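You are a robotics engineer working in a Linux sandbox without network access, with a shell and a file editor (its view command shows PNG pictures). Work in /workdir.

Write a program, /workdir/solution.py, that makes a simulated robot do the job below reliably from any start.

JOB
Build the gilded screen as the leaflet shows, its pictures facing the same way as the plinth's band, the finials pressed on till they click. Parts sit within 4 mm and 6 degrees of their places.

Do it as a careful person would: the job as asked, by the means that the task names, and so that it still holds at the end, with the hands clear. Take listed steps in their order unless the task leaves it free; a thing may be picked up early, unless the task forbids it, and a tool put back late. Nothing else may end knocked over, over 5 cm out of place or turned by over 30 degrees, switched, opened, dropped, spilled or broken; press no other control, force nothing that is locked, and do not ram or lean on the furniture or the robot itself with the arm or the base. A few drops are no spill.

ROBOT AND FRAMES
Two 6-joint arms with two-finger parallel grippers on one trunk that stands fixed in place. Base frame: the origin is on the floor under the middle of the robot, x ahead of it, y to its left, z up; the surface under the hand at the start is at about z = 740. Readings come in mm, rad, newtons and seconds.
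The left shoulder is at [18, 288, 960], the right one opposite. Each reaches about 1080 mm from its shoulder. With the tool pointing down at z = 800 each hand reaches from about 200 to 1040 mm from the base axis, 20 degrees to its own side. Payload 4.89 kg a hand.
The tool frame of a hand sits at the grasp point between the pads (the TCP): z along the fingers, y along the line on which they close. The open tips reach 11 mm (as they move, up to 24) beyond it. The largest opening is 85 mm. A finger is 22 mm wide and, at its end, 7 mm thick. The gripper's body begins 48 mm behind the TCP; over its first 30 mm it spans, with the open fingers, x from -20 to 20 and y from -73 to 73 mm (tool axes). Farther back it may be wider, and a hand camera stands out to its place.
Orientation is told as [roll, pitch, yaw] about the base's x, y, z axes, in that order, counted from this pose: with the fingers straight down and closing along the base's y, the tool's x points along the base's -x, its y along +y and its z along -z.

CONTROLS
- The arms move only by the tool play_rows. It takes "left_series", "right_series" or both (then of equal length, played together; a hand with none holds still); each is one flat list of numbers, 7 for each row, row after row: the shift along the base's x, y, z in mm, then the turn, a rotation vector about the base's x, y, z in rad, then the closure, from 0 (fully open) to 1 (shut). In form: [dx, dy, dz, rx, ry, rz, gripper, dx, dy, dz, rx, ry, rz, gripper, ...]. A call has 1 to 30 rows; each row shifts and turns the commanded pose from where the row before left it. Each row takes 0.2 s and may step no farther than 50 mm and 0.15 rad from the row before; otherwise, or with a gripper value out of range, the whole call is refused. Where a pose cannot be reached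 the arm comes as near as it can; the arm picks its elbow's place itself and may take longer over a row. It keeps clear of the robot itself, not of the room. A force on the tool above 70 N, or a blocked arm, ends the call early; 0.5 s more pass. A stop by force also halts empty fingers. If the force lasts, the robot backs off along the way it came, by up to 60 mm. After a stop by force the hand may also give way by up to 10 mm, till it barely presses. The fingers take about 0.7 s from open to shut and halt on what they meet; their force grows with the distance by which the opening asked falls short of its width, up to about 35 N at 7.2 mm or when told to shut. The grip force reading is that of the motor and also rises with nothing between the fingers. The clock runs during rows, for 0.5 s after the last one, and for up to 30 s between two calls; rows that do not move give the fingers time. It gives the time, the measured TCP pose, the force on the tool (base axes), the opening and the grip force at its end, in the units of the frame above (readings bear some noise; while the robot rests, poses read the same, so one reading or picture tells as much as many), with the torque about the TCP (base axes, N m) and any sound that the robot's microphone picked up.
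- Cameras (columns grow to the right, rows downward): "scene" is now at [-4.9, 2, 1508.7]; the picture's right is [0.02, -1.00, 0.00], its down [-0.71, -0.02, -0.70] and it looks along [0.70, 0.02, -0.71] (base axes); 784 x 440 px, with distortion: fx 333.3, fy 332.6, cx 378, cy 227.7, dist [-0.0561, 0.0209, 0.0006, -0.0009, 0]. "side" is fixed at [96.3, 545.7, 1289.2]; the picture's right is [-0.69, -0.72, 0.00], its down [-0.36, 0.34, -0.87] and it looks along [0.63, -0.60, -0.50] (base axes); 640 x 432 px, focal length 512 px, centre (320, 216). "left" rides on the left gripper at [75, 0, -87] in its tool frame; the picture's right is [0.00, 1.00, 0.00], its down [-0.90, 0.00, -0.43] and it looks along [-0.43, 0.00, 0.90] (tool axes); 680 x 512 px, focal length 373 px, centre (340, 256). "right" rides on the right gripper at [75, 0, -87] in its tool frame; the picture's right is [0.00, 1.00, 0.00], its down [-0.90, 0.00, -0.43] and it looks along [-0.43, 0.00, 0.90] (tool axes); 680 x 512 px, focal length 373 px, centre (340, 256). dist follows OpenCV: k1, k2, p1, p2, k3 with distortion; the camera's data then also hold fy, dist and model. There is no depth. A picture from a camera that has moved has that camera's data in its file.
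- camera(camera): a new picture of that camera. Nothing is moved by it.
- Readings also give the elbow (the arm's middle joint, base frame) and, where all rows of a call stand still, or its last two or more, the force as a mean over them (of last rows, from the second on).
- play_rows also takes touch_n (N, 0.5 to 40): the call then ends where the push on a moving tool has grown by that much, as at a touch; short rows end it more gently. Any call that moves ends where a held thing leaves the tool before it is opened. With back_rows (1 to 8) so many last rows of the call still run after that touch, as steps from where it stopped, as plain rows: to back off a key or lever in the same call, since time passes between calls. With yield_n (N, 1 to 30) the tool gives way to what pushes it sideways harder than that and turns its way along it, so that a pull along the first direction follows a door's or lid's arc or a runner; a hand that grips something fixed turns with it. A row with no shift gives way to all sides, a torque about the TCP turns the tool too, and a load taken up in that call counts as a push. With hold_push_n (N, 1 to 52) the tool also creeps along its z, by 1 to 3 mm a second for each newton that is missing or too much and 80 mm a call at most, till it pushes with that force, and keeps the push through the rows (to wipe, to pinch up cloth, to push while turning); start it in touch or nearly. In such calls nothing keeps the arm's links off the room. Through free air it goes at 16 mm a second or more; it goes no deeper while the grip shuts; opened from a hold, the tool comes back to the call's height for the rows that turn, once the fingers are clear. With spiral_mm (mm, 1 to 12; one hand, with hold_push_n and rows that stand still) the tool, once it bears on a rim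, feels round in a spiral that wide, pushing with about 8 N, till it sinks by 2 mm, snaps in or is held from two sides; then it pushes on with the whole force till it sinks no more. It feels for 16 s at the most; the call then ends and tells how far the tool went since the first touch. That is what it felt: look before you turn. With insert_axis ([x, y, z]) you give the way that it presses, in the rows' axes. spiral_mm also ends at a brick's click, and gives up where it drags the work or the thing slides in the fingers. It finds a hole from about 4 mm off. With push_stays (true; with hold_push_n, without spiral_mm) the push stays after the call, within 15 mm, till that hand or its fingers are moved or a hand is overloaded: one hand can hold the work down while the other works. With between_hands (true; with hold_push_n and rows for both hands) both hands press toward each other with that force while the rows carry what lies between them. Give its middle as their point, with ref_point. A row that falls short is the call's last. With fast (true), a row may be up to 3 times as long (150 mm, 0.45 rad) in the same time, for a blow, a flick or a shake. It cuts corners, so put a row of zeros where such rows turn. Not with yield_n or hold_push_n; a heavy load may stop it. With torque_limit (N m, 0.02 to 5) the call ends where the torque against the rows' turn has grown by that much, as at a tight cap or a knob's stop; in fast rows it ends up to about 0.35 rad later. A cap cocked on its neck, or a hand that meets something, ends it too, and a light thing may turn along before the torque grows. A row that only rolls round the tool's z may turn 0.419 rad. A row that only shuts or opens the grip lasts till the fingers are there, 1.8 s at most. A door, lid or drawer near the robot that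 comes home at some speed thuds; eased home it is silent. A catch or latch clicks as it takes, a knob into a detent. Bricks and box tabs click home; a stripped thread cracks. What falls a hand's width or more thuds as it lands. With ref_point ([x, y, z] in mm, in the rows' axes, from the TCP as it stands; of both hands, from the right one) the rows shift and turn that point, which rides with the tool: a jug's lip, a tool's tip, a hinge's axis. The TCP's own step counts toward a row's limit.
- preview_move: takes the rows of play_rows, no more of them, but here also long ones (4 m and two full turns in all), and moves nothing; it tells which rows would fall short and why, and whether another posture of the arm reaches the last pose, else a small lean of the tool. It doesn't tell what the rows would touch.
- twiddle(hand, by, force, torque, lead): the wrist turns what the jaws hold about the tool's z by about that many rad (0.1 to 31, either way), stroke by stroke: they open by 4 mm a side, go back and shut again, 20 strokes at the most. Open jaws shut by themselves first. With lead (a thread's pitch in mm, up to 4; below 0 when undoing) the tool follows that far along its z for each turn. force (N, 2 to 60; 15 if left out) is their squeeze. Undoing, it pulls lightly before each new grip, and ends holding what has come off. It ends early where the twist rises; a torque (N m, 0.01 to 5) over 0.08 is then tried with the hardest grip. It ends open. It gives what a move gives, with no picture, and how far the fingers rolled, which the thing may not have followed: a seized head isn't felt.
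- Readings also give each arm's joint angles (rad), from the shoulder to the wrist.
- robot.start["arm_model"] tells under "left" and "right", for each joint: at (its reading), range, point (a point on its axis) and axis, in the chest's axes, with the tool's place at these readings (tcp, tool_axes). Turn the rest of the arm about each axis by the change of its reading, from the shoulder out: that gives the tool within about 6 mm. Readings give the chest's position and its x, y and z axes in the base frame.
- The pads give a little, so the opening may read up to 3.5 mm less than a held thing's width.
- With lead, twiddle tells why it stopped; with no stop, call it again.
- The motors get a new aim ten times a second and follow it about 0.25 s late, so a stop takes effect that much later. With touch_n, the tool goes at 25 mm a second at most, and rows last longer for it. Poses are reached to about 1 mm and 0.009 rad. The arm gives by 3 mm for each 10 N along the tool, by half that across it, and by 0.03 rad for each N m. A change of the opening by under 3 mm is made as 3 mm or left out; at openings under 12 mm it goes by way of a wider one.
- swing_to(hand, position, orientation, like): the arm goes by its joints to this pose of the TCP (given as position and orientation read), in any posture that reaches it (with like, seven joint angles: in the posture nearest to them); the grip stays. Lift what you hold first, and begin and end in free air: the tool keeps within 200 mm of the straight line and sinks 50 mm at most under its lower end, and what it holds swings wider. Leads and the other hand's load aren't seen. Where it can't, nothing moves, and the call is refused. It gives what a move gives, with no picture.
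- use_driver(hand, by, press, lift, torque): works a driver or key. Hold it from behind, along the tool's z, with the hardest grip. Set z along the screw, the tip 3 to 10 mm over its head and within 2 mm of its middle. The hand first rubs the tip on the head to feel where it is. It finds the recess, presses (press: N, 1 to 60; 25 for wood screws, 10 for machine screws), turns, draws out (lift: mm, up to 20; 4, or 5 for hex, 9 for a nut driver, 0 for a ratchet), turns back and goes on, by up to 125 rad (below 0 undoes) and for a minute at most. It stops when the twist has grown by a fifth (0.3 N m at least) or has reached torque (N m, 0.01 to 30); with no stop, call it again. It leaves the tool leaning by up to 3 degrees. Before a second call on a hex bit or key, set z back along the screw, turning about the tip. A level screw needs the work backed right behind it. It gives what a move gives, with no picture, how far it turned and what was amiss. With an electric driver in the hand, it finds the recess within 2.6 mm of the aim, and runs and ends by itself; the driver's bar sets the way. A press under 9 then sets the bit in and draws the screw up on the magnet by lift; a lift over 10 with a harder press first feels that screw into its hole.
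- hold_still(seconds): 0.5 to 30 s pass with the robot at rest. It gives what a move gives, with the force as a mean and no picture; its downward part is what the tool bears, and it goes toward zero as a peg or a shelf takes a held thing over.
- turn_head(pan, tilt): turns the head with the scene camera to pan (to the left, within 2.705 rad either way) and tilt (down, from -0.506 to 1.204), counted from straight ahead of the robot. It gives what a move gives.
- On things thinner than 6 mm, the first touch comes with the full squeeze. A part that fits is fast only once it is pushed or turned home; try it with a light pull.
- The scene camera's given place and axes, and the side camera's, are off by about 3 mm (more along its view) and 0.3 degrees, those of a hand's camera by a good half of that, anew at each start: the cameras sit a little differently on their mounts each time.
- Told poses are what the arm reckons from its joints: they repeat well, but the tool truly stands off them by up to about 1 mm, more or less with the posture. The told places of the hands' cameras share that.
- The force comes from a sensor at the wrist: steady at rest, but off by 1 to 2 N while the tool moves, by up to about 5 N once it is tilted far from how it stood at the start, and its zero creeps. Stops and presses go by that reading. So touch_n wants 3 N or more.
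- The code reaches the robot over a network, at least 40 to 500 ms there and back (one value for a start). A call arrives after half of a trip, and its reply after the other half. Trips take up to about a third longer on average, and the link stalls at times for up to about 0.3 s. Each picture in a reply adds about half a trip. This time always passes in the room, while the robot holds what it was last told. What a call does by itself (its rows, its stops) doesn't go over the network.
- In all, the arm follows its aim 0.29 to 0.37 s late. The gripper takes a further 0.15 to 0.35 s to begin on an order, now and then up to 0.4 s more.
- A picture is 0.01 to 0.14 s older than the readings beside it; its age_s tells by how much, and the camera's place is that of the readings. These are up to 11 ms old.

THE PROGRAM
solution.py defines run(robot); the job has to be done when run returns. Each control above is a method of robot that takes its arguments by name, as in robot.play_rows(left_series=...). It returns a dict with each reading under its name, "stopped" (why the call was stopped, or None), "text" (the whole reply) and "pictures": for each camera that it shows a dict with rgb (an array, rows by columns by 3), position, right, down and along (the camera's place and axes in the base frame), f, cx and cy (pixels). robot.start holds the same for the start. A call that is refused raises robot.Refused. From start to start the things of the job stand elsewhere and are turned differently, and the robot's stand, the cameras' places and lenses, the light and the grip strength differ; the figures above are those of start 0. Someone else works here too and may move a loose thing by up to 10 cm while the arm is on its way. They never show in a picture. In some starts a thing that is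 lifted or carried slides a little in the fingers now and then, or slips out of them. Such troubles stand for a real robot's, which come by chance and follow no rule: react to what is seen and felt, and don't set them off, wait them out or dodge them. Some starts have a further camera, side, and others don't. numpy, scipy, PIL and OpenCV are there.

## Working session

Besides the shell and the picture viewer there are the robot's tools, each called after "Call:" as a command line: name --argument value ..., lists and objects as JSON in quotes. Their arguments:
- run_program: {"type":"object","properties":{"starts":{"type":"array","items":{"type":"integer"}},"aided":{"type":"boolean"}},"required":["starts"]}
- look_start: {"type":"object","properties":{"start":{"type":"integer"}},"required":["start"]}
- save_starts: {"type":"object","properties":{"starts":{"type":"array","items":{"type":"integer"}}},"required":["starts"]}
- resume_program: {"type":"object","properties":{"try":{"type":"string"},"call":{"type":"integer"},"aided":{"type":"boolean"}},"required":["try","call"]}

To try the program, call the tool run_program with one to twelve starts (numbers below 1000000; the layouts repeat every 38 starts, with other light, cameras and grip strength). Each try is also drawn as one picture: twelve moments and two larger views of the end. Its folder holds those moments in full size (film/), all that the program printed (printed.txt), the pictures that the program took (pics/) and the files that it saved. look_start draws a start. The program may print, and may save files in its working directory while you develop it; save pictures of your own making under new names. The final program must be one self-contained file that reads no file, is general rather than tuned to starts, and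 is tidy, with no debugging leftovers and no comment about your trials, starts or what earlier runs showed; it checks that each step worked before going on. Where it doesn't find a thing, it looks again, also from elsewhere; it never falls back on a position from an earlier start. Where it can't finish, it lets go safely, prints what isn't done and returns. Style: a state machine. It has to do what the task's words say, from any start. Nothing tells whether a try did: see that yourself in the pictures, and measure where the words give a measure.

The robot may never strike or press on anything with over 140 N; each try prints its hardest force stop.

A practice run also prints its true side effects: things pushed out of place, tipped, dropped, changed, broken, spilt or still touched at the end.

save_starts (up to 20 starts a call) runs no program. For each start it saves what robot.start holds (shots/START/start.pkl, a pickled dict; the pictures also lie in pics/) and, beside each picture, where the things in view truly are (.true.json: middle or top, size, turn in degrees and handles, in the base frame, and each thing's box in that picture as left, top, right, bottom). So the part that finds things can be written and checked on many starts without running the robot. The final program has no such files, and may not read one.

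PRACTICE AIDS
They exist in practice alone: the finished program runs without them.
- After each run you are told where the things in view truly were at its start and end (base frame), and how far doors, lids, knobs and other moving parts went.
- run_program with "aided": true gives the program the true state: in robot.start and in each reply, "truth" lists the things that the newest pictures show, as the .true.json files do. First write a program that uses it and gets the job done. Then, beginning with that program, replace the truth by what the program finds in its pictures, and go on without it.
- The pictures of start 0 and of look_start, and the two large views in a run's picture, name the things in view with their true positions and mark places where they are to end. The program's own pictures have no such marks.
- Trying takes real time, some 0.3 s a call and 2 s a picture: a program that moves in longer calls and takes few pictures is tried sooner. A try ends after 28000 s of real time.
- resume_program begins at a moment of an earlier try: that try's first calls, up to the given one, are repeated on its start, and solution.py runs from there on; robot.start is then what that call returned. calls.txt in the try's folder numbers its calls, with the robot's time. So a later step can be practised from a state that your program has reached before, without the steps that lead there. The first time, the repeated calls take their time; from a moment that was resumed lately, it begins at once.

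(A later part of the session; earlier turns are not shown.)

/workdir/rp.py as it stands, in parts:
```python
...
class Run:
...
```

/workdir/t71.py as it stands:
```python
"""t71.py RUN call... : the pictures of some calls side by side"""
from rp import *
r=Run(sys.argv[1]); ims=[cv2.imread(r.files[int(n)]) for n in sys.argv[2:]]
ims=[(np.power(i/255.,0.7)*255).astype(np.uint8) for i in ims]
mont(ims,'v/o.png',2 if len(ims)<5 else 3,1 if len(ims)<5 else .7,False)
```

View /workdir/v/o.png

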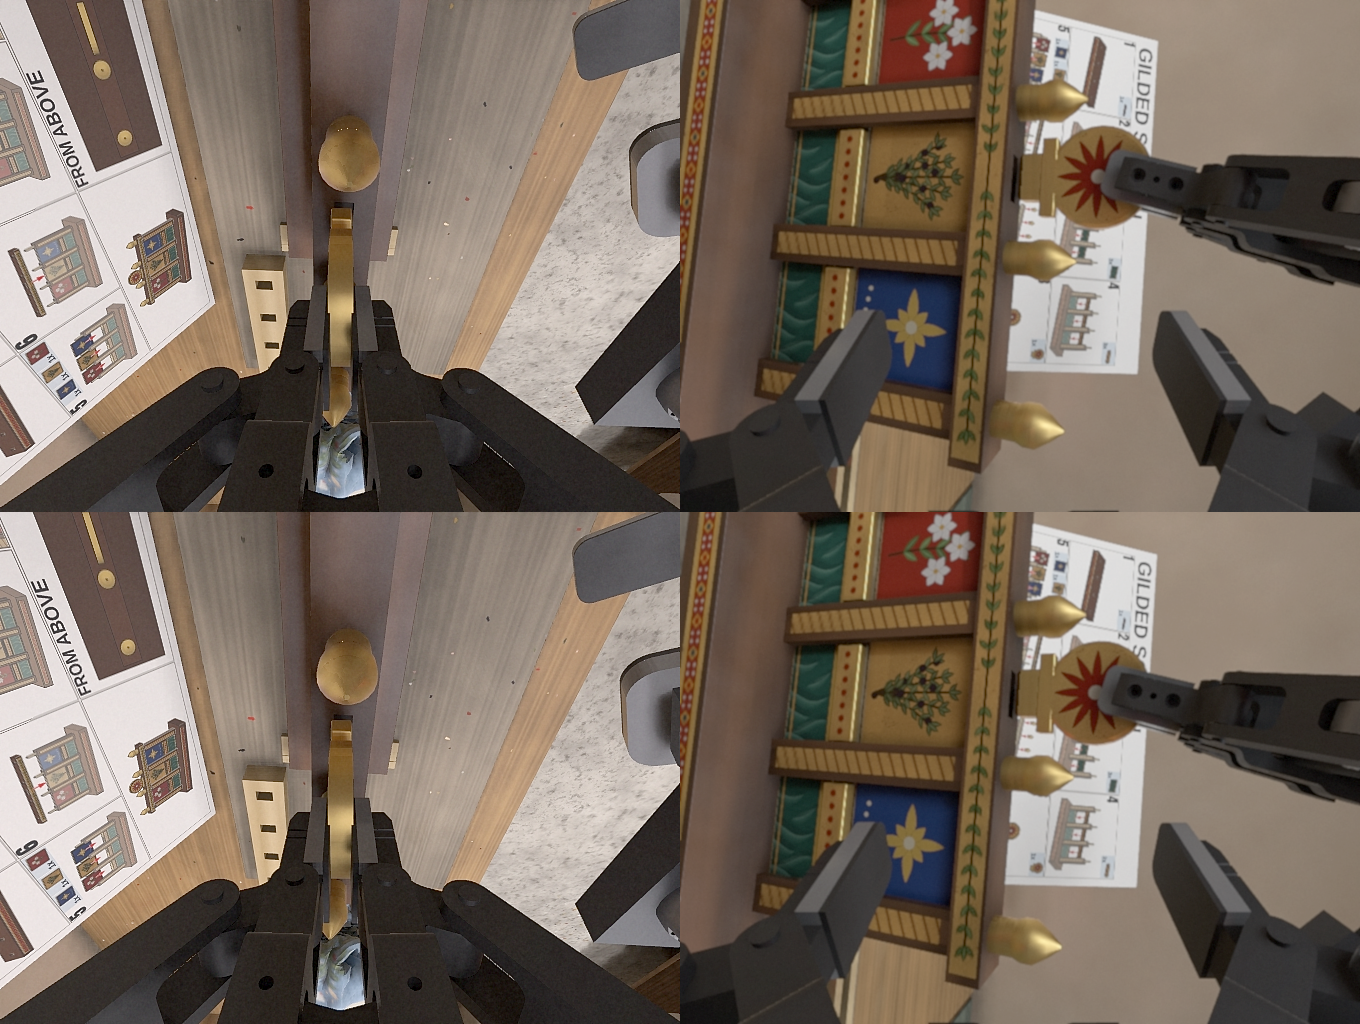

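```bash
cd /workdir && for s in 160 168 169; do echo == $s; grep -v "PRINT\|  paint\|camera\|lock" runs/023_start$s/log.txt | grep -B7 -A1 "TROUBLE" | grep -v "^--\|^RECOVER" | cut -c1-175; grep -v "PRINT While\|  paint\|^   #\|lock" runs/023_start$s/log.txt | tac | sed '/TROUBLE/q' | tac | grep "^[A-Z]\|measure\|plan\|search" | head -14 | cut -c1-170; done
```

```text
== 160
ALIGN call 544 t 1303.2 real 2199
  measure 2 q 0.63 off [2.3 -0.3 25.1 -3.4 0.1] moved [2.9 -0.8 0.8 -1.1 -3.4 0.1] anchor [0.1 -0.2] jig [614.5 105.2 781.9 0.1] 1s
   #547 r 4 rows [-1.0 0.0 -8.0] {'touch_n': 8} -> [597.3 63.6 973.5] F [3.6 -0.8 0.9] w 20.7  
  measure 2 q 0.63 off [0.6 0.0 15.1 -3.8 -0.5] moved [0.4 -0.0 -0.9 -0.8 -3.3 0.1] anchor [0.3 -0.1] jig [613.9 105.0 781.9 0.3] 1s
   #550 r 2 rows [1.0 0.0 2.0] {'touch_n': 8} -> [598.4 63.8 975.4] F [3.3 -0.3 0.4] w 20.7  
INSERT call 550 t 1309.8 real 2214
   #551 r 12 rows [0.0 0.0 -10.0] {'touch_n': 5} -> [597.8 63.7 972.3] F [3.4 -1.0 1.2] w 20.7 stopped in row 8 (right hand): touch 
  TROUBLE the finial did not go in
ALIGN call 554 t 1316.7 real 2227
  measure 2 q 0.62 off [-0.7 0.2 23.3 -2.1 -0.3] moved [-0.0 0.1 -0.4 -0.2 -1.9 -0.0] anchor [0.3 -0.2] jig [613.9 105.1 781.9 0.3] 1s
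   #557 r 3 rows [2.0 0.0 -7.0] {'touch_n': 8} -> [600.7 63.8 976.2] F [2.8 0.3 0.5] w 20.7  
   #558 r 2 rows [-1.0 0.0 0.0] {'touch_n': 8} -> [599.4 63.7 976.3] F [3.2 -0.6 -0.1] w 20.7  
  measure 2 q 0.66 off [0.3 0.0 15.6 -1.2 -0.4] moved [0.5 -0.1 -0.0 -0.3 -1.3 -0.0] anchor [0.3 0.0] jig [613.8 104.8 781.9 0.2] 1s
INSERT call 560 t 1321.3 real 2239
   #561 r 12 rows [0.0 0.0 -10.0] {'touch_n': 5} -> [599.2 63.9 973.2] F [3.0 -0.5 1.2] w 20.7 stopped in row 8 (right hand): touch 
  TROUBLE the finial did not go in
ALIGN call 564 t 1331.8 real 2254
  measure 2 q 0.63 off [-1.2 -0.2 24.6 0.6 0.1] moved [-1.0 0.2 0.3 0.0 0.5 -0.0] anchor [-0.1 -0.2] jig [614.2 105.0 781.9 0.1] 1s
   #567 r 4 rows [1.0 0.0 -9.0] {'touch_n': 8} -> [600.1 63.6 975.8] F [2.9 -0.2 1.0] w 20.7  
  measure 2 q 0.61 off [0.5 0.1 15.2 0.4 -0.2] moved [0.6 0.2 -0.2 -0.2 0.3 -0.0] anchor [-0.2 -0.2] jig [613.9 105.1 781.9 0.1] 1s
   #570 r 2 rows [-1.0 0.0 1.0] {'touch_n': 8} -> [599.1 63.9 977.0] F [3.5 -0.9 0.6] w 20.7  
INSERT call 570 t 1338.8 real 2271
   #571 r 12 rows [0.0 0.0 -10.0] {'touch_n': 5} -> [599.0 63.6 973.4] F [3.3 -0.6 0.8] w 20.7 stopped in row 9 (right hand): touch 
  TROUBLE the finial did not go in
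RECOVER call 571 t 1341.3 real 2276
SET_DOWN call 572 t 1342.9 real 2279
SEARCH call 577 t 1359.7 real 2303
  search finial False [([-163.0, 435.0, -33.0], 0.74), ([102.0, 57.0, -20.0], 0.67), ([-130.0, -138.0, -19.0], 0.6)] 2s
CHOOSE call 590 t 1404.4 real 2357
  plan finial -41.0 cost 3.59 sink 0 from [-130.0 -138.4 -19.4] [('left', 20.8, 42.8, [-17.0, 0.0, 20.5], [1.0, -0.0, 0.0])]
APPROACH call 590 t 1404.4 real 2368
GRASP call 596 t 1428.9 real 2398
CARRY call 600 t 1439.5 real 2408
ALIGN call 603 t 1452.4 real 2427
  measure 2 q 0.71 off [-0.1 0.6 24.5 -0.2 1.0] moved [-0.9 0.1 1.3 -0.8 -0.3 7.7] anchor [-0.1 -0.2] jig [613.9 105.4 781.9 0.0] 2s
  measure 2 q 0.73 off [0.2 0.2 15.3 -1.0 -0.5] moved [0.3 -0.2 0.3 0.6 -0.9 -3.9] anchor [-0.1 -0.3] jig [613.8 105.2 781.9 -0.0] 1s
INSERT call 609 t 1459.9 real 2447
SNAP call 611 t 1465.4 real 2458
== 168
   #478 l 13 rows [45.0 0.0 -8.0] {'touch_n': 8} -> [715.0 -95.2 974.6] F [-0.4 -0.4 0.4] w 27.9  
   #479 l 2 rows [-1.0 0.0 1.0] {'touch_n': 8} -> [714.2 -95.4 976.5] F [0.2 -0.1 0.0] w 27.9  
   #480 l 2 rows [0.0 0.0 -1.0] {'touch_n': 8} -> [714.1 -95.7 975.0] F [-0.2 -0.2 0.2] w 27.9  
  measure 2 q 0.46 off [-0.5 -0.0 33.6 0.3 0.3 -0.1] moved [-0.2 0.1 -0.0 -0.0 0.4 -0.0] anchor [-0.0 -0.1] jig [716.5 -93.6 782.4 0.2] 2s
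   #483 l 2 rows [0.0 0.0 0.0] {'touch_n': 8} -> [714.1 -95.6 975.1] F [0.0 -0.3 0.2] w 27.9  
INSERT call 483 t 1171.7 real 2017
   #484 l 12 rows [0.0 0.0 -10.0] {'touch_n': 5} -> [714.2 -95.6 971.9] F [-0.3 -0.1 1.6] w 27.9 stopped in row 9 (left hand): touch 
  TROUBLE the beam did not go in
   #487 r 8 rows [-12.0 -10.0 -35.0]  -> [541.9 -99.3 1000.0] F [-3.6 0.1 1.8] w 84.8  
ALIGN call 487 t 1179.8 real 2032
  measure 2 q 0.49 off [-45.2 0.3 42.2 -0.0 -0.4 -0.1] moved [0.2 0.2 -0.2 -0.0 -0.2 -0.0] anchor [0.5 0.1] jig [716.1 -93.6 782.4 0.2] 2s
   #490 l 13 rows [45.0 0.0 -8.0] {'touch_n': 8} -> [714.8 -95.1 975.3] F [-0.4 -0.2 0.5] w 27.9  
  measure 2 q 0.48 off [0.0 0.3 34.1 -0.0 -0.2 -0.1] moved [-0.1 -0.3 0.4 0.0 0.2 -0.0] anchor [0.5 0.0] jig [716.5 -93.6 782.4 0.2] 2s
INSERT call 492 t 1185.6 real 2051
   #493 l 12 rows [0.0 0.0 -10.0] {'touch_n': 5} -> [714.2 -95.5 971.8] F [0.0 -0.2 1.6] w 27.9 stopped in row 9 (left hand): touch 
  TROUBLE the beam did not go in
  measure 2 q 0.5 off [-44.5 0.2 41.3 -0.1 -0.6 -0.1] moved [0.1 0.2 -0.3 -0.0 -0.4 0.0] anchor [0.2 0.1] jig [716.3 -93.6 782.4 0.2] 2s
   #499 l 13 rows [45.0 0.0 -7.0] {'touch_n': 8} -> [715.2 -95.4 975.4] F [-0.4 -0.5 0.2] w 27.9  
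   #500 l 2 rows [-1.0 0.0 0.0] {'touch_n': 8} -> [714.2 -95.7 975.2] F [-0.1 -0.2 0.6] w 27.9  
  measure 2 q 0.48 off [-1.1 -0.1 33.9 -0.1 0.3 -0.1] moved [-0.6 0.1 0.2 -0.0 0.3 -0.0] anchor [0.4 0.1] jig [716.4 -93.6 782.4 0.2] 1s
   #503 l 2 rows [1.0 0.0 0.0] {'touch_n': 8} -> [715.2 -95.6 975.8] F [-0.4 -0.2 0.2] w 27.9  
INSERT call 503 t 1204.9 real 2084
   #504 l 12 rows [0.0 0.0 -10.0] {'touch_n': 5} -> [715.1 -95.7 971.7] F [-0.7 -0.2 1.5] w 27.9 stopped in row 9 (left hand): touch 
  TROUBLE the beam did not go in
RECOVER call 504 t 1207.4 real 2090
SET_DOWN call 505 t 1209.0 real 2093
SEARCH call 510 t 1223.8 real 2112
  search beam False [([-96.0, 196.0, -20.0], 0.72)] 4s
CHOOSE call 526 t 1262.2 real 2167
  plan beam 0.0 cost 2.04 sink 0 from [-95.9 195.6 -20.4] [('right', 28, 50, [0.0, 0.0, 29.1], [0.0, 0.0, -1.0])]
APPROACH call 526 t 1262.2 real 2167
GRASP call 531 t 1283.7 real 2189
CARRY call 535 t 1292.7 real 2200
ALIGN call 538 t 1301.7 real 2212
  measure 2 q 0.83 off [-42.4 2.0 42.0 -0.2 -0.1 -0.2] moved [0.6 0.6 -0.2 -0.1 0.2 0.2] anchor [0.1 -0.1] jig [714.5 -95.1 782.4 0.2] 2s
  measure 2 q 0.84 off [-0.4 0.1 34.3 0.3 -0.6 -0.2] moved [0.3 -0.1 0.4 0.0 -0.1 -0.0] anchor [-0.0 -0.1] jig [715.1 -95.1 782.4 0.2] 2s
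INSERT call 543 t 1307.5 real 2231
RELEASE call 546 t 1317.3 real 2247
== 169
ALIGN call 615 t 1453.2 real 2537
  measure 2 q 0.54 off [-26.7 -0.8 23.0 -0.3 -0.8 -0.8] moved [0.8 -0.9 -0.6 -0.4 -0.8 -0.7] anchor [-0.1 -0.0] jig [763.8 4.8 782.2 -0.2] 2s
   #618 r 9 rows [28.0 0.0 -7.0] {'touch_n': 8} -> [764.1 -2.0 1000.8] F [-0.2 -0.9 0.4] w 7.7  
   #619 r 2 rows [0.0 0.0 1.0] {'touch_n': 8} -> [764.3 -2.0 1001.8] F [-0.1 -0.3 0.4] w 7.7  
  measure 2 q 0.52 off [0.1 -0.1 16.6 0.2 0.6 -0.1] moved [0.2 -0.1 0.2 0.1 -0.0 -0.3] anchor [-0.2 0.1] jig [763.9 4.6 782.2 -0.1] 2s
INSERT call 621 t 1459.3 real 2554
   #622 r 12 rows [0.0 0.0 -10.0] {'touch_n': 5} -> [764.3 -2.0 997.8] F [0.4 -0.1 0.5] w 7.7 stopped in row 9 (right hand): touch 
  TROUBLE the crest did not go in
RECOVER call 622 t 1463.8 real 2561
REPLAN call 623 t 1465.3 real 2563
  plan crest 0.0 cost 1.27 sink 0 from [-74.1 -344.8 13.1] [('right', 7.7, None, [-0.1, -6.3, 55.0], [-0.02, 0.26, -0.96])]
CARRY call 623 t 1465.3 real 2563
ALIGN call 625 t 1468.6 real 2570
  measure 2 q 0.55 off [-31.4 -0.1 23.4 1.2 0.4 2.1] moved [-1.0 1.3 -0.4 0.9 0.2 2.3] anchor [-0.2 0.0] jig [763.9 5.4 782.2 -0.1] 2s
  measure 2 q 0.54 off [0.4 -0.1 16.6 -0.2 -1.1 -0.0] moved [0.3 -0.7 0.2 -0.4 -0.5 -0.1] anchor [-0.5 0.0] jig [764.0 5.0 782.2 -0.1] 2s
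INSERT call 631 t 1477.1 real 2598
RELEASE call 633 t 1482.7 real 2612
CHECK call 635 t 1488.3 real 2620
  measure 2 q 0.6 off [0.2 -0.2 0.2 -0.3 -0.1 -0.3] moved [-0.7 -0.2 0.1 -0.3 -0.1 -0.2] anchor [-0.7 0.2] jig [763.8 4.8 782.2 -0.0] 1s
CHOOSE call 637 t 1488.3 real 2623
REVIEW call 637 t 1488.3 real 2623
  measure 2 q 0.64 off [-0.2 0.0 1.2 -0.2 -0.1] moved [1.8 0.4 1.4 0.1 -0.2 0.1] anchor [0.4 0.2] jig [765.3 5.0 782.2 0.0] 1s
```

```bash
cd /workdir && grep -h "TROUBLE" runs/0[12][0-9]_*/log.txt | grep -c . ; for r in 019 020 022 023; do echo == $r; grep -h "TROUBLE" runs/${r}_*/log.txt | cut -c1-70 | sort | uniq -c | sort -rn | head -8; done; python t71.py 023_start123 757 788
```

```text
168
== 019
== 020
      1   TROUBLE the fingers met something beside the finial
== 022
     12   TROUBLE the left hand fell short of its goal: None
      8   TROUBLE the left hand fell short of its goal: stopped in row 2 (left
      7   TROUBLE the fingers met something beside the rail
      2   TROUBLE the left hand fell short of its goal: stopped in row 6 (left
      1   TROUBLE the right hand fell short of its goal: stopped in row 6 (rig
      1   TROUBLE the post did not go in
      1   TROUBLE the left hand fell short of its goal: stopped in row 7 (left
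      1   TROUBLE the beam slipped out of the left hand
== 023
      4   TROUBLE the crest did not go in
      3   TROUBLE the finial did not go in
      3   TROUBLE the beam did not go in
      1   TROUBLE the post slipped out of the left hand
```

View /workdir/v/o.png

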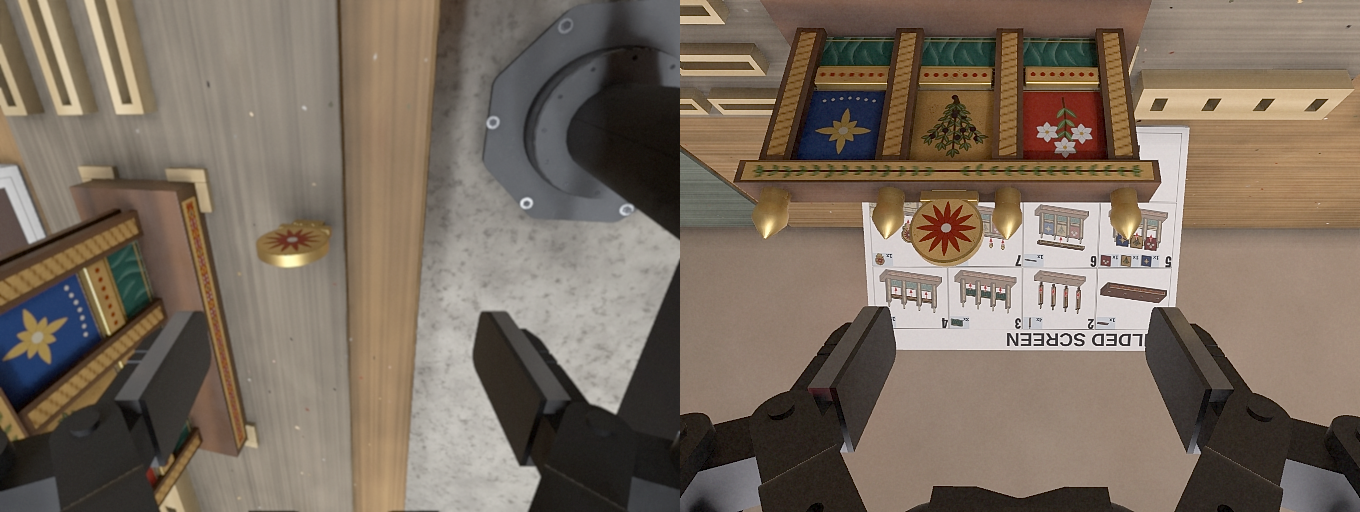

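```bash
cd /workdir && grep -B9 -m1 "TROUBLE the beam" runs/023_start168/log.txt | grep camera | tr -d "{}':" | tr '\n' ';'; grep -B9 -m3 "TROUBLE the fin" runs/023_start160/log.txt | grep camera | tr -d "{}':" | tr '\n' ';'; python - <<'E'
from rp import *
def crop(run,n,box,s):
    r=Run(run); im=cv2.imread(r.files[n]); im=(np.power(im/255.,0.6)*255).astype(np.uint8)
    x,y,w,h=box; return cv2.resize(im[y:y+h,x:x+w],(500,int(500*h/w)),interpolation=cv2.INTER_CUBIC)
a=[crop('023_start123',708,(290,160,100,100),5),crop('023_start123',709,(295,130,110,110),5),crop('023_start168',481,(170,0,340,340),5)]
b=[crop('023_start168',482,(80,0,512,512),5),crop('023_start160',568,(240,200,200,200),5),crop('023_start160',569,(270,100,160,160),5)]
cv2.imwrite('v/o.png',np.vstack([np.hstack(a),np.hstack(b)]))
E
```

```text
   #481 camera camera left;   #482 camera camera right;   #546 camera camera left;   #548 camera camera right;   #549 camera camera left;   #556 camera camera left;   #559 camera camera right;   #560 camera camera left;   #566 camera camera left;   #568 camera camera right;   #569 camera camera left;
```

View /workdir/v/o.png

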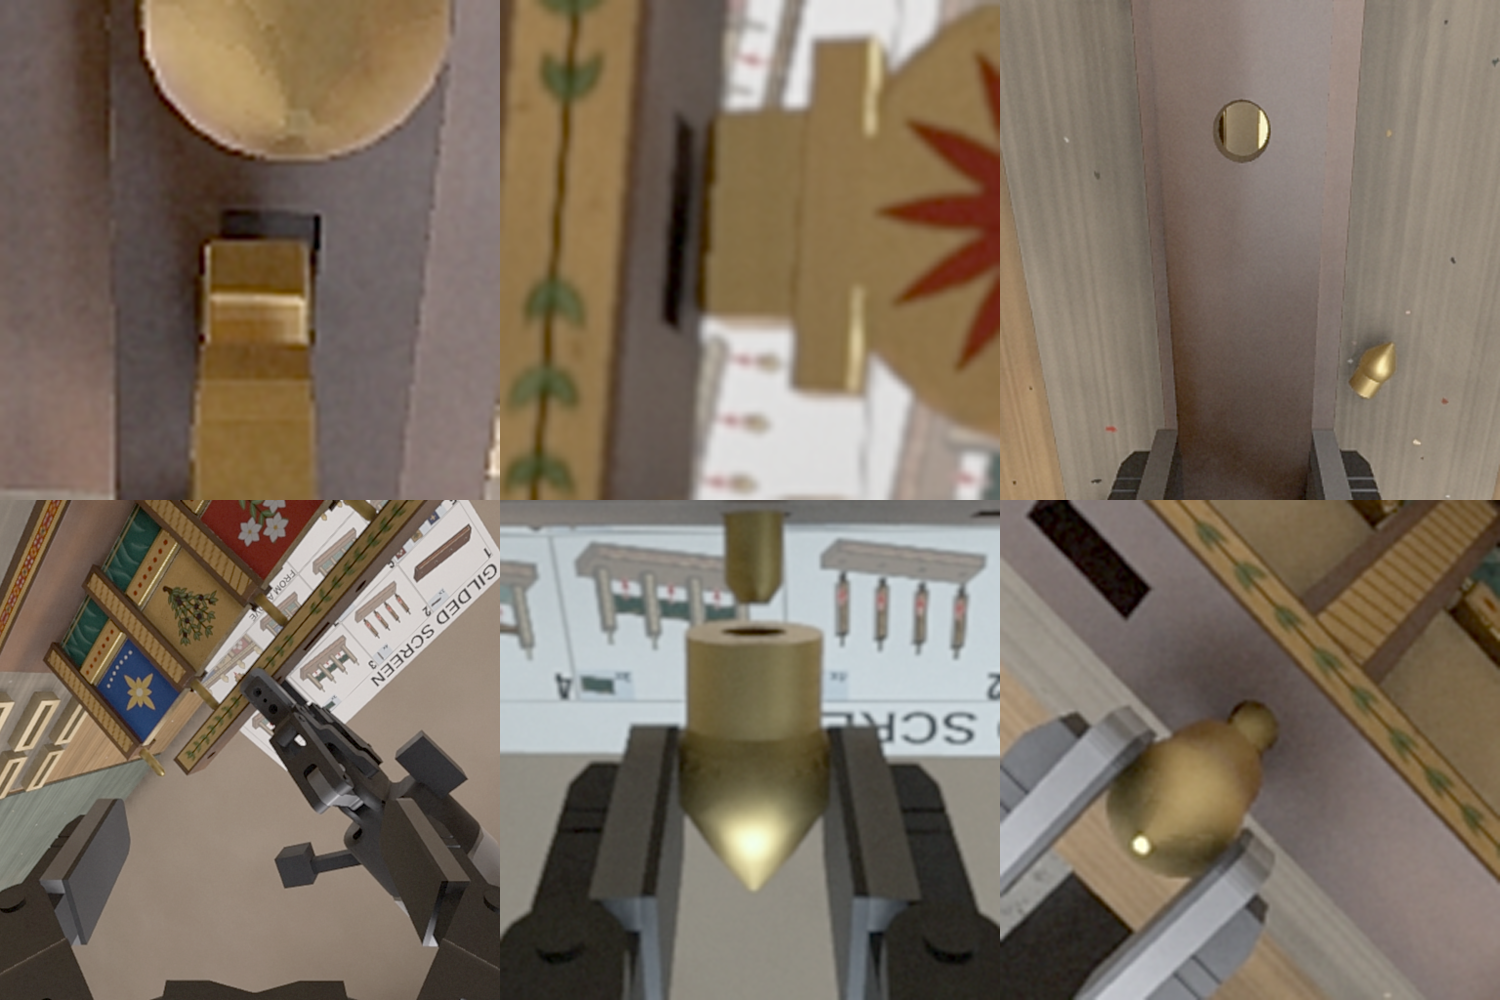

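```bash
cd /workdir && ls && wc -l src/* && cat src/j_job.py
```

```text
build.py
cal005.npy
cases.py
dev.py
dv.py
e1.py
e2.py
e3.py
e4.py
e5.py
e6.py
ed1.py
lg.sh
lib0.py
mont.py
pics
pl005.npy
rp.py
runs
shots
sim.py
solution.py
solution_x.py
src
src_v1
src_v2
src_v3
src_v4
src_v5
src_v6
src_v7
start0
sub.py
t1.py
t10.py
t11.py
t12.py
t13.py
t14.py
t15.py
t16.py
t17.py
t18.py
t19.py
t2.py
t20.py
t21.py
t22.py
t23.py
t24.py
t25.py
t26.py
t27.py
t28.py
t29.py
t3.py
t30.py
t31.py
t32.py
t33.py
t34.py
t35.py
t36.py
t37.py
t38.py
t39.py
t4.py
t40.py
t41.py
t42.py
t43.py
t44.py
t45.py
t46.py
t47.py
t48.py
t49.py
t5.py
t50.py
t51.py
t52.py
t53.py
t54.py
t55.py
t56.py
t57.py
t58.py
t59.py
t6.py
t60.py
t61.py
t62.py
t63.py
t64.py
t65.py
t66.py
t67.py
t68.py
t69.py
t7.py
t70.py
t71.py
t72.py
t73.py
t74.py
t75.py
t76.py
t77.py
t8.py
t9.py
tr.sh
v
x1.py
x2.py
x3.py
x4.py
    15 src/a_head.py
   154 src/b_geom.py
    94 src/c_shape.py
   116 src/d_arm.py
   263 src/d_parts.py
   233 src/e_view.py
   353 src/f_hand.py
   419 src/g_scene.py
   254 src/h_plan.py
   471 src/j_job.py
   109 src/z_dev.py
  2481 total


# ------------------------------------------------------------------ the job

class State(enum.Enum):
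    PREPARE = 'calibrate the hand cameras and clear the view'
    LOCATE = 'find the jig from afar'
    SURVEY = 'look over the whole table'
    SEARCH = 'look round for a part that is not where it was'
    CHOOSE = 'pick the next slot, its part and the grasp'
    APPROACH = 'come near the part and see where it lies'
    GRASP = 'take the part and lift it'
    HAND_OVER = 'pass the part to the other hand'
    REPLAN = 'plan anew for the part as it is held'
    CARRY = 'bring the part over its slot'
    ALIGN = 'line the part up by sight'
    INSERT = 'lower the part by touch'
    SNAP = 'push the finial on till it clicks'
    RELEASE = 'let go and draw back'
    CHECK = 'see whether the part sits'
    INSPECT = 'take a closer look at a part that does not seem to sit'
    PRESS = 'press the part home with a finger tip'
    REVIEW = 'see whether the finials and the crest are still on'
    RECOVER = 'get clear after a trouble'
    SET_DOWN = 'lay the part down on a free spot'
    FINISH = 'take the hands away'
    DONE = 'done'


MOST_TROUBLES = 14
MOST_SURVEYS = 4
MOST_PRESSES = 2
# How far above its seat a part may be seen and still count as home.
HOME = 3.5
HEAD_TURNS = ((0, 0.79), (0.35, 0.7), (-0.35, 0.7), (0, 0.55))


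class Job:
    """The state machine: each state is a method that returns the next state."""

    def __init__(self, robot):
        self.link = Link(robot)
        self.hands = [Hand(side, self.link) for side in ('left', 'right')]
        self.hands[0].other, self.hands[1].other = self.hands[::-1]
        self.scene = None
        self.plan = None
        self.seat = None
        self.lost_at = self.doubted = self.suspects = None
        self.finished = {}
        self.surveys = self.troubles = self.presses = 0

    def run(self, state=State.PREPARE):
        while state is not State.DONE:
            try:
                state = getattr(self, state.name.lower())()
            except (Trouble, ValueError) as trouble:
                print(f'While trying to {state.value}: {trouble}.')
                self.troubles += 1
                if state is State.FINISH:
                    break
                state = State.FINISH if self.troubles > MOST_TROUBLES + 3 else State.RECOVER
        steps = self.scene.steps if self.scene else leaflet_steps()
        left = [slot.kind.name for step in steps for slot in step if slot not in self.finished]
        print('Not done: ' + ', '.join(left) + '.' if left else 'The screen is built.')

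    @property
    def hand(self):
        """The hand that holds the part of the plan, or is to take it."""
        return self.plan.legs[0].hand

    def park(self, *hands):
        for hand in hands:
            if apart(hand.tool, hand.home) > 20:
                hand.travel(hand.home, self.scene.obstacles())

    # Finding things

    def overview(self):
        return View(self.link.call('camera', camera='scene')['pictures']['scene'])

    def look_from(self, targets):
        """Takes a picture of each (point, direction of sight, distance) with the hand that does it best."""
        scene, shots, tours = self.scene, [], {hand: [] for hand in self.hands}
        obstacles = scene.obstacles() + placed(scene.jig, [UNSEEN_POSTS] if scene.missing(POST) else [])
        for target, sight, distance in targets:
            offers = [(cost + norm(hand.arm.base - target) / 500 + farther / 100, tool, hand)
                      for hand in self.hands for farther in (0, 25)
                      for cost, tool in itertools.islice(hand.viewpoints(
                          target, distance + farther, obstacles, lambda eye: 4 * angle_between(unit(target - eye), sight),
                          hand.home), 1)]
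            if offers:
                _, tool, hand = min(offers, key=lambda offer: offer[0])
                tours[hand].append(tool)
        self.park(*self.hands)
        for hand, tools in tours.items():
            while tools:
                tools.sort(key=lambda tool: apart(tool, hand.tool))
                if hand.visit([(0, tools.pop(0))], obstacles):
                    shots.append((hand, hand.look()))
            hand.travel(hand.home, obstacles)
        if not shots:
            raise Trouble('no hand gets to where it could see')
        return shots

    def prepare(self):
        for hand in self.hands:
            hand.calibrate()
            hand.goes(hand.home, [UNSEEN])
        return State.LOCATE

    def locate(self):
        for pan, tilt in HEAD_TURNS:
            self.link.call('turn_head', pan=pan, tilt=tilt)
            view = self.overview()
            jig, quality = find_plinth(view)
            if quality > 0.35:
                self.scene = self.scene or Scene(jig)
                self.scene.jig = jig
                self.scene.find_leaflet([view])
                return State.SURVEY
        raise Trouble('the plinth is nowhere to be seen')

    def survey(self):
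        scene, turn = self.scene, heading(0.9 * self.surveys * (-1) ** self.surveys)
        self.surveys += 1
        shots = self.look_from([(apply(scene.jig, (x, y, BOARD_TOP)), np.sin(lean) * turn - np.cos(lean) * Z, 300)
                                for x, lean in ((-140, 0.37), (-10, 0.6), (100, 0.15))
                                for y in (-350, -180, -10, 150, 300, 440)])
        views = [view for _, view in shots]
        if not scene.find_jig(views):
            return State.LOCATE if self.surveys < MOST_SURVEYS else State.FINISH
        for hand in self.hands:
            own = [view for owner, view in shots if owner is hand]
            hand.neutral = scene.board_tint(own, hand.neutral)
            for view in own:
                view.neutral = hand.neutral
        scene.find_leaflet(views + [self.overview()])
        scene.take_stock(views, scene.ground(), thorough=self.surveys > 1 or bool(scene.built()))
        return State.SURVEY if self.surveys < 2 and any(map(scene.missing, KINDS)) else State.CHOOSE

    def search(self):
        middle = apply(inverse(self.scene.jig), self.lost_at) * (1, 1, 0) + BOARD_TOP * Z
        shots = self.look_from([(apply(self.scene.jig, middle + 50 * heading(turn)),
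                                 unit(-0.5 * heading(turn) - Z), 280) for turn in np.pi / 4 + np.arange(4) * QUARTER])
        self.scene.take_stock([view for _, view in shots], self.scene.ground(middle, (170, 170)))
        return State.SURVEY if any(map(self.scene.missing, KINDS)) and not self.surveys else State.CHOOSE

    def lose(self, place):
        """Notes that the part of the plan has to be found again, about at this place."""
        print(f'Looking for the {self.plan.part.kind.name} again.')
        if self.plan.part in self.scene.parts:
            self.scene.parts.remove(self.plan.part)
        self.lost_at, self.plan = place, None
        self.troubles += 1
        return State.SEARCH

    # Taking a part

    def choose(self):
        scene, self.plan, self.presses = self.scene, None, 0
        if self.doubted:
            # A part that was let go in its slot and has turned up nowhere else must be there.
            self.doubted.filled, self.doubted = scene.missing(self.doubted.kind) > 0, None
        slots = scene.next_slots()
        if self.troubles > MOST_TROUBLES:
            return State.FINISH
        if not slots:
            return State.REVIEW
        parts = [part for part in scene.parts if part.kind in [slot.kind for slot in slots]]
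        middle = np.mean([part.centre for part in parts] or [0 * X], 0)
        slots.sort(key=lambda slot: -norm(apply(scene.jig, slot.joint) - middle))
        for squeeze in (0, SQUEEZE):
            self.plan = best_plan([[Planner(self.hands, scene, part, slot, squeeze)
                                    for part in parts if part.kind is slot.kind] for slot in slots])
            if self.plan:
                return State.APPROACH
        return State.SURVEY if self.surveys < MOST_SURVEYS else State.FINISH

    def approach(self):
        scene, hand, part, legs = self.scene, self.hand, self.plan.part, self.plan.legs
        grasp, planned, views = legs[0].grasp, part.pose, []
        hand.tried.append(part.pose @ grasp.tool)
        self.park(hand.other)
        for close in (False, True):
            standoff = back(part.pose @ grasp.tool, STANDOFF)
            if close:
                hand.travel(standoff, scene.obstacles(), legs[0].opening)
            elif not hand.visit(self.side_views(part, standoff), scene.obstacles()):
                continue
            views.append(hand.look())
            if not scene.follow(part, views, 1.2 if len(views) > 1 else 3, 1.2):
                return self.lose(part.centre)
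            if part.kind.moved(planned, part.pose) > 3:
                cost, leg = Planner(self.hands, scene, part, self.plan.slot, legs[0].squeeze).take(hand, grasp)
                if cost == np.inf:
                    self.troubles += 1
                    return State.CHOOSE
                legs[0] = leg
        hand.asked = legs[0].opening
        return State.GRASP

    def side_views(self, part, standoff):
        """Poses from which the hand sees a part from another side than at its standoff."""
        marks, in_way = apply(part.pose, part.kind.shape.points[::10]), self.scene.solids(part)
        own, face = unit(part.centre - apply(standoff, CAMERA)), part.pose[:3, 0]

        def cost(eye):
            sight = unit(part.centre - eye)
            return (4 * hidden(eye, marks, in_way).mean() + 3 * max(sight @ own - 0.5, 0) + 2 * (sight[2] + 0.75) ** 2
                    - 0.5 * sight[0] - (sight @ face if part.holder else 0))

        return self.hand.viewpoints(part.centre, 150 + 0.8 * part.kind.radius, self.scene.obstacles(), cost, standoff)

    def grasp(self):
        hand, part, grasp = self.hand, self.plan.part, self.plan.legs[0].grasp
        hand.seize(part, grasp)
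        self.scene.parts.remove(part)
        hand.move(raised(hand.tool, 40), step=8)
        return self.onward()

    def onward(self):
        if self.plan.twin is None:
            return State.SET_DOWN
        return State.HAND_OVER if len(self.plan.legs) > 1 else State.CARRY

    def has_slid(self):
        """Whether the part lies so differently in the fingers that the plan may not hold."""
        return self.plan.part.kind.moved(inverse(self.plan.legs[0].grasp.tool), self.hand.grip) > 7

    def hand_over(self):
        giver, leg, part = self.hand, self.plan.legs[1], self.plan.part
        taker, kind, obstacles = leg.hand, part.kind, self.scene.obstacles()
        self.park(taker)
        giver.travel(leg.meeting @ inverse(giver.grip), obstacles)
        taker.travel(back(leg.meeting @ leg.grasp.tool, CLEAR), obstacles, leg.opening)
        views = [taker.look(), giver.look()]
        held, quality = best_polish(kind, giver.tool @ giver.grip, views, [], [kind.slack(1), kind.slack(3)],
                                    giver.tool)
        if quality < 0.4:
            raise Trouble(f'the {kind.name} is not to be seen in the fingers')
        part.pose = giver.regrip(held)
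        if self.has_slid():
            return State.REPLAN
        taker.seize(part, leg.grasp)
        self.plan.legs.pop(0)
        giver.let_go()
        self.park(giver)
        return self.onward()

    def replan(self):
        plan = Planner(self.hands, self.scene, self.plan.part, self.plan.slot).from_hand(self.hand)
        if plan is None:
            return State.SET_DOWN
        self.plan = plan
        return self.onward()

    # Setting a part in

    def tool_at(self, height):
        """The pose of the tool that holds the part so far above its seat."""
        return raised(self.seat @ self.plan.twin, height) @ inverse(self.hand.grip)

    def carry(self):
        slot = self.plan.slot
        self.seat = self.scene.jig @ slot.seat
        above = self.tool_at(slot.kind.stroke + HOVER)
        self.hand.travel(shifted(above, -slot.kind.peek * self.seat[:3, 0]), self.scene.obstacles())
        self.post_watcher(self.hand, self.tool_at(self.plan.sink))
        return State.ALIGN

    def post_watcher(self, hand, low):
        """Brings the idle hand's camera to where it sees the joint, clear of the hand on its way down to low."""
        scene, slot = self.scene, self.plan.slot
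        joint = apply(scene.jig, slot.joint)
        swept = hand.body() + hand.boxes(low, WIDEST) + hand.boxes(back(low, CLEAR), WIDEST)
        in_way = gripper_boxes(hand.tool, hand.opening) + scene.solids(slot)
        held = corners(placed(raised(self.seat, slot.kind.stroke + HOVER), slot.kind.shape.hull))
        marks = np.vstack([held[held[:, 2] < joint[2] + 60], joint + lattice((X, 12, 12), (Y, 12, 12)) + Z])
        own = unit(joint - apply(hand.tool, CAMERA))

        def cost(eye):
            sight = unit(joint - eye)
            return (4 * hidden(eye, marks, in_way).mean() + 2 * (sight @ own) ** 2 + 1.5 * sight[1] ** 2
                    + 2 * (sight[2] + 0.5) ** 2)

        places = hand.other.viewpoints(joint + 5 * Z, max(200, 1.9 * slot.kind.radius), scene.obstacles() + swept,
                                       cost, hand.other.home)
        if not hand.other.visit(places, scene.obstacles()):
            self.park(hand.other)

    def views_of_slot(self):
        joint = apply(self.scene.jig, self.plan.slot.joint)
        return [hand.look() for hand in (self.hand, self.hand.other) if norm(hand.tool[:3, 3] - joint) < 300]

    def align(self):
        hand, slot = self.hand, self.plan.slot
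        kind = slot.kind
        for _ in range(6):
            views = self.views_of_slot()
            held, self.seat, quality = self.scene.measure(
                views, slot, hand.tool @ hand.grip, [kind.slack(1), kind.slack(3)], hand.tool)
            if quality < 0.4:
                raise Trouble(f'the {kind.name} is not to be seen in the fingers')
            held = hand.regrip(held)
            if self.has_slid():
                return State.REPLAN
            goal = self.tool_at(kind.stroke + 4)
            miss = np.linalg.norm(apply(goal @ hand.grip, kind.sole) - apply(held, kind.sole), axis=1).max()
            hand.aim(goal)
            if miss < 2.5:
                return State.INSERT
        raise Trouble(f'the {kind.name} could not be lined up')

    def insert(self):
        hand, kind, sink = self.hand, self.plan.slot.kind, self.plan.sink
        self.link.heard.clear()
        if hand.feel(raised(hand.tool, -10), 5, step=1) > 1.5:
            raise Trouble(f'the {kind.name} did not go in')
        if kind.stroke > sink + 20:
            hand.feel(self.tool_at(sink + 5), 8)
        low = self.tool_at(sink)[2, 3]
        hand.feel(raised(hand.tool, low - hand.tool[2, 3] - (0 if sink else 5)), 5, step=1)
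        if hand.tool[2, 3] > low + (6 if kind is FINIAL else 4.5):
            raise Trouble(f'the {kind.name} stuck on its way down')
        return State.SNAP if kind is FINIAL else State.RELEASE

    def snap(self):
        for force in (20, 30):
            if not self.link.clicked():
                self.hand.feel(raised(self.hand.tool, -14), force, step=1)
        return State.RELEASE

    def release(self):
        self.plan.slot.filled = True
        slid = max(self.tool_at(self.plan.sink)[2, 3] - self.hand.tool[2, 3], 0)
        self.hand.let_go(self.plan.legs[0].grasp.width, slid + (5 if self.plan.slot.kind is FINIAL else 2))
        return State.CHECK

    def height_over_seat(self, plan, views):
        """How far above its seat the views show a part; None if they don't show it in line with the seat."""
        scene, slot, twin = self.scene, plan.slot, plan.twin
        kind, self.seat = slot.kind, scene.jig @ slot.seat
        found, self.seat, quality = scene.measure(
            views, slot, self.seat @ twin, [[0.3, 0.3, rise, 0.01, 0.01, 0.01] for rise in (1.5, kind.stroke / 2)])
        offset = apply(found, kind.centre) - apply(self.seat @ twin, kind.centre)
        if (quality < 0.35 or paint_share(kind, found, views, scene.solids(slot)) < 0.45 or offset[2] < -5
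                or norm(offset[:2]) > 4 or angle_between(found[:3, 2], Z) > np.radians(6)):
            return None
        plan.part.pose = found
        return offset[2]

    def sits(self, height):
        """Whether a part seen at this height is home; a finial has to have clicked or to have been pressed."""
        if height is None or height > HOME:
            return False
        return self.plan.slot.kind is not FINIAL or self.link.clicked() or self.presses > 0

    def accept(self):
        self.finished[self.plan.slot], self.troubles, self.surveys = self.plan, 0, 0
        for hand in self.hands:
            hand.tried, hand.by_touch = [], False
        return State.CHOOSE

    def check(self):
        views = self.views_of_slot()
        return self.accept() if views and self.sits(self.height_over_seat(self.plan, views)) else State.INSPECT

    def inspect(self):
        slot, part = self.plan.slot, self.plan.part
        middle = apply(self.seat, slot.kind.centre)
        shots = self.look_from([(middle, unit(X + aside * Y - 0.6 * Z), 200 + slot.kind.radius) for aside in (-0.5, 0.5)])
        height = self.height_over_seat(self.plan, [view for _, view in shots])
        if self.sits(height):
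            return self.accept()
        if height is None:
            slot.filled, self.doubted = False, slot
            return self.lose(middle)
        if self.presses < MOST_PRESSES:
            return State.PRESS
        print(f'The {slot.kind.name} does not sit; taking it again.')
        slot.filled, part.holder = False, []
        self.scene.parts.append(part)
        self.troubles += 1
        return State.CHOOSE

    def press(self):
        scene, slot, part = self.scene, self.plan.slot, self.plan.part
        self.presses += 1
        top = apply(part.pose, part.kind.centre)
        top[2] = corners(part.hull)[:, 2].max()
        depth = min(part.pose[2, 3] - self.seat[2, 3], 25)
        hand, tool = pressing_pose(self.hands, top, depth, scene.obstacles(slot))
        self.plan.legs[0].hand = hand
        hand.travel(raised(tool, STANDOFF), scene.obstacles() + part.hull, 0)
        self.post_watcher(hand, raised(tool, -depth))
        hand.feel(raised(tool, -depth - 5), 8, step=2)
        for force in (25, 40) if part.kind is FINIAL else (14,):
            if not self.link.clicked():
                hand.feel(raised(hand.tool, -18), force, step=1)
        hand.move(raised(tool, STANDOFF), step=8)
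        hand.spread(WIDEST, scene.obstacles() + part.hull)
        return State.CHECK

    def review(self):
        if self.suspects is None:
            plans = [plan for slot, plan in self.finished.items() if slot.kind in (FINIAL, CREST)]
            self.suspects = [plan for plan in plans if plan.slot.kind is FINIAL and self.link.popped]
            shots = self.look_from([(apply(self.scene.jig, (0, y, 140)), unit(X - 0.5 * Z), 270) for y in (-50, 50)])
            for plan in plans:
                height = self.height_over_seat(plan, [copy.copy(view) for _, view in shots])
                if plan not in self.suspects and (height is None or height > HOME):
                    self.suspects.append(plan)
        if not self.suspects:
            return State.FINISH
        self.plan = self.finished.pop(self.suspects.pop().slot)
        self.seat = self.scene.jig @ self.plan.slot.seat
        self.link.heard.clear()
        return State.INSPECT

    # Troubles

    def recover(self):
        if self.scene is None:
            return State.LOCATE if self.troubles < 3 else State.DONE
        if self.plan is None:
            return State.CHOOSE
        hand, slot, part = self.hand, self.plan.slot, self.plan.part
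        if not hand.other.part and hand.other.asked == 0:
            hand.other.let_go(WIDEST)
        if part in self.scene.parts:
            if gaps(placed(hand.tool, finger_boxes(hand.opening)), part.hull).min() < 15:
                hand.let_go(self.plan.legs[0].opening - RELEASE)
            return State.CHOOSE
        self.seat = self.scene.jig @ slot.seat
        held = hand.tool @ hand.grip
        near = self.plan.twin is not None and norm((apply(held, part.kind.centre) - self.seat[:3, 3])[:2]) < 25
        if not hand.part:
            if hand.asked == 0 and hand.opening > 4 and not slot.filled:
                # The part has slid through the fingers and hangs by a thinner end.
                self.lower(hand)
            hand.let_go(hand.opening if slot.filled else self.plan.legs[0].grasp.width)
            slot.filled = near or slot.filled
            return State.CHECK if slot.filled else self.lose(held[:3, 3])
        if near:
            hand.move(raised(hand.tool, max(self.tool_at(slot.kind.stroke + HOVER)[2, 3] - hand.tool[2, 3], 0)), step=5)
        return State.SET_DOWN if self.troubles % 3 == 0 or self.troubles > MOST_TROUBLES else State.REPLAN

    def lower(self, hand):
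        """Goes straight down till what the hand holds stands on something."""
        hand.feel(raised(hand.tool, self.scene.jig[2, 3] + TABLE_TOP - hand.tool[2, 3]), 4, step=2)

    def set_down(self):
        hand, part = self.hand, self.plan.part
        tool = resting_pose(hand, self.scene)
        hand.travel(raised(tool, 20), self.scene.obstacles())
        hand.feel(raised(tool, -12), 4, step=1.5)
        place = apply(hand.tool @ hand.grip, part.kind.centre)
        hand.let_go()
        return self.lose(place)

    def finish(self):
        for hand in self.hands:
            if hand.part:
                self.lower(hand)
                hand.let_go()
        self.park(*self.hands)
        return State.DONE


def run(robot):
    Job(robot).run()
```

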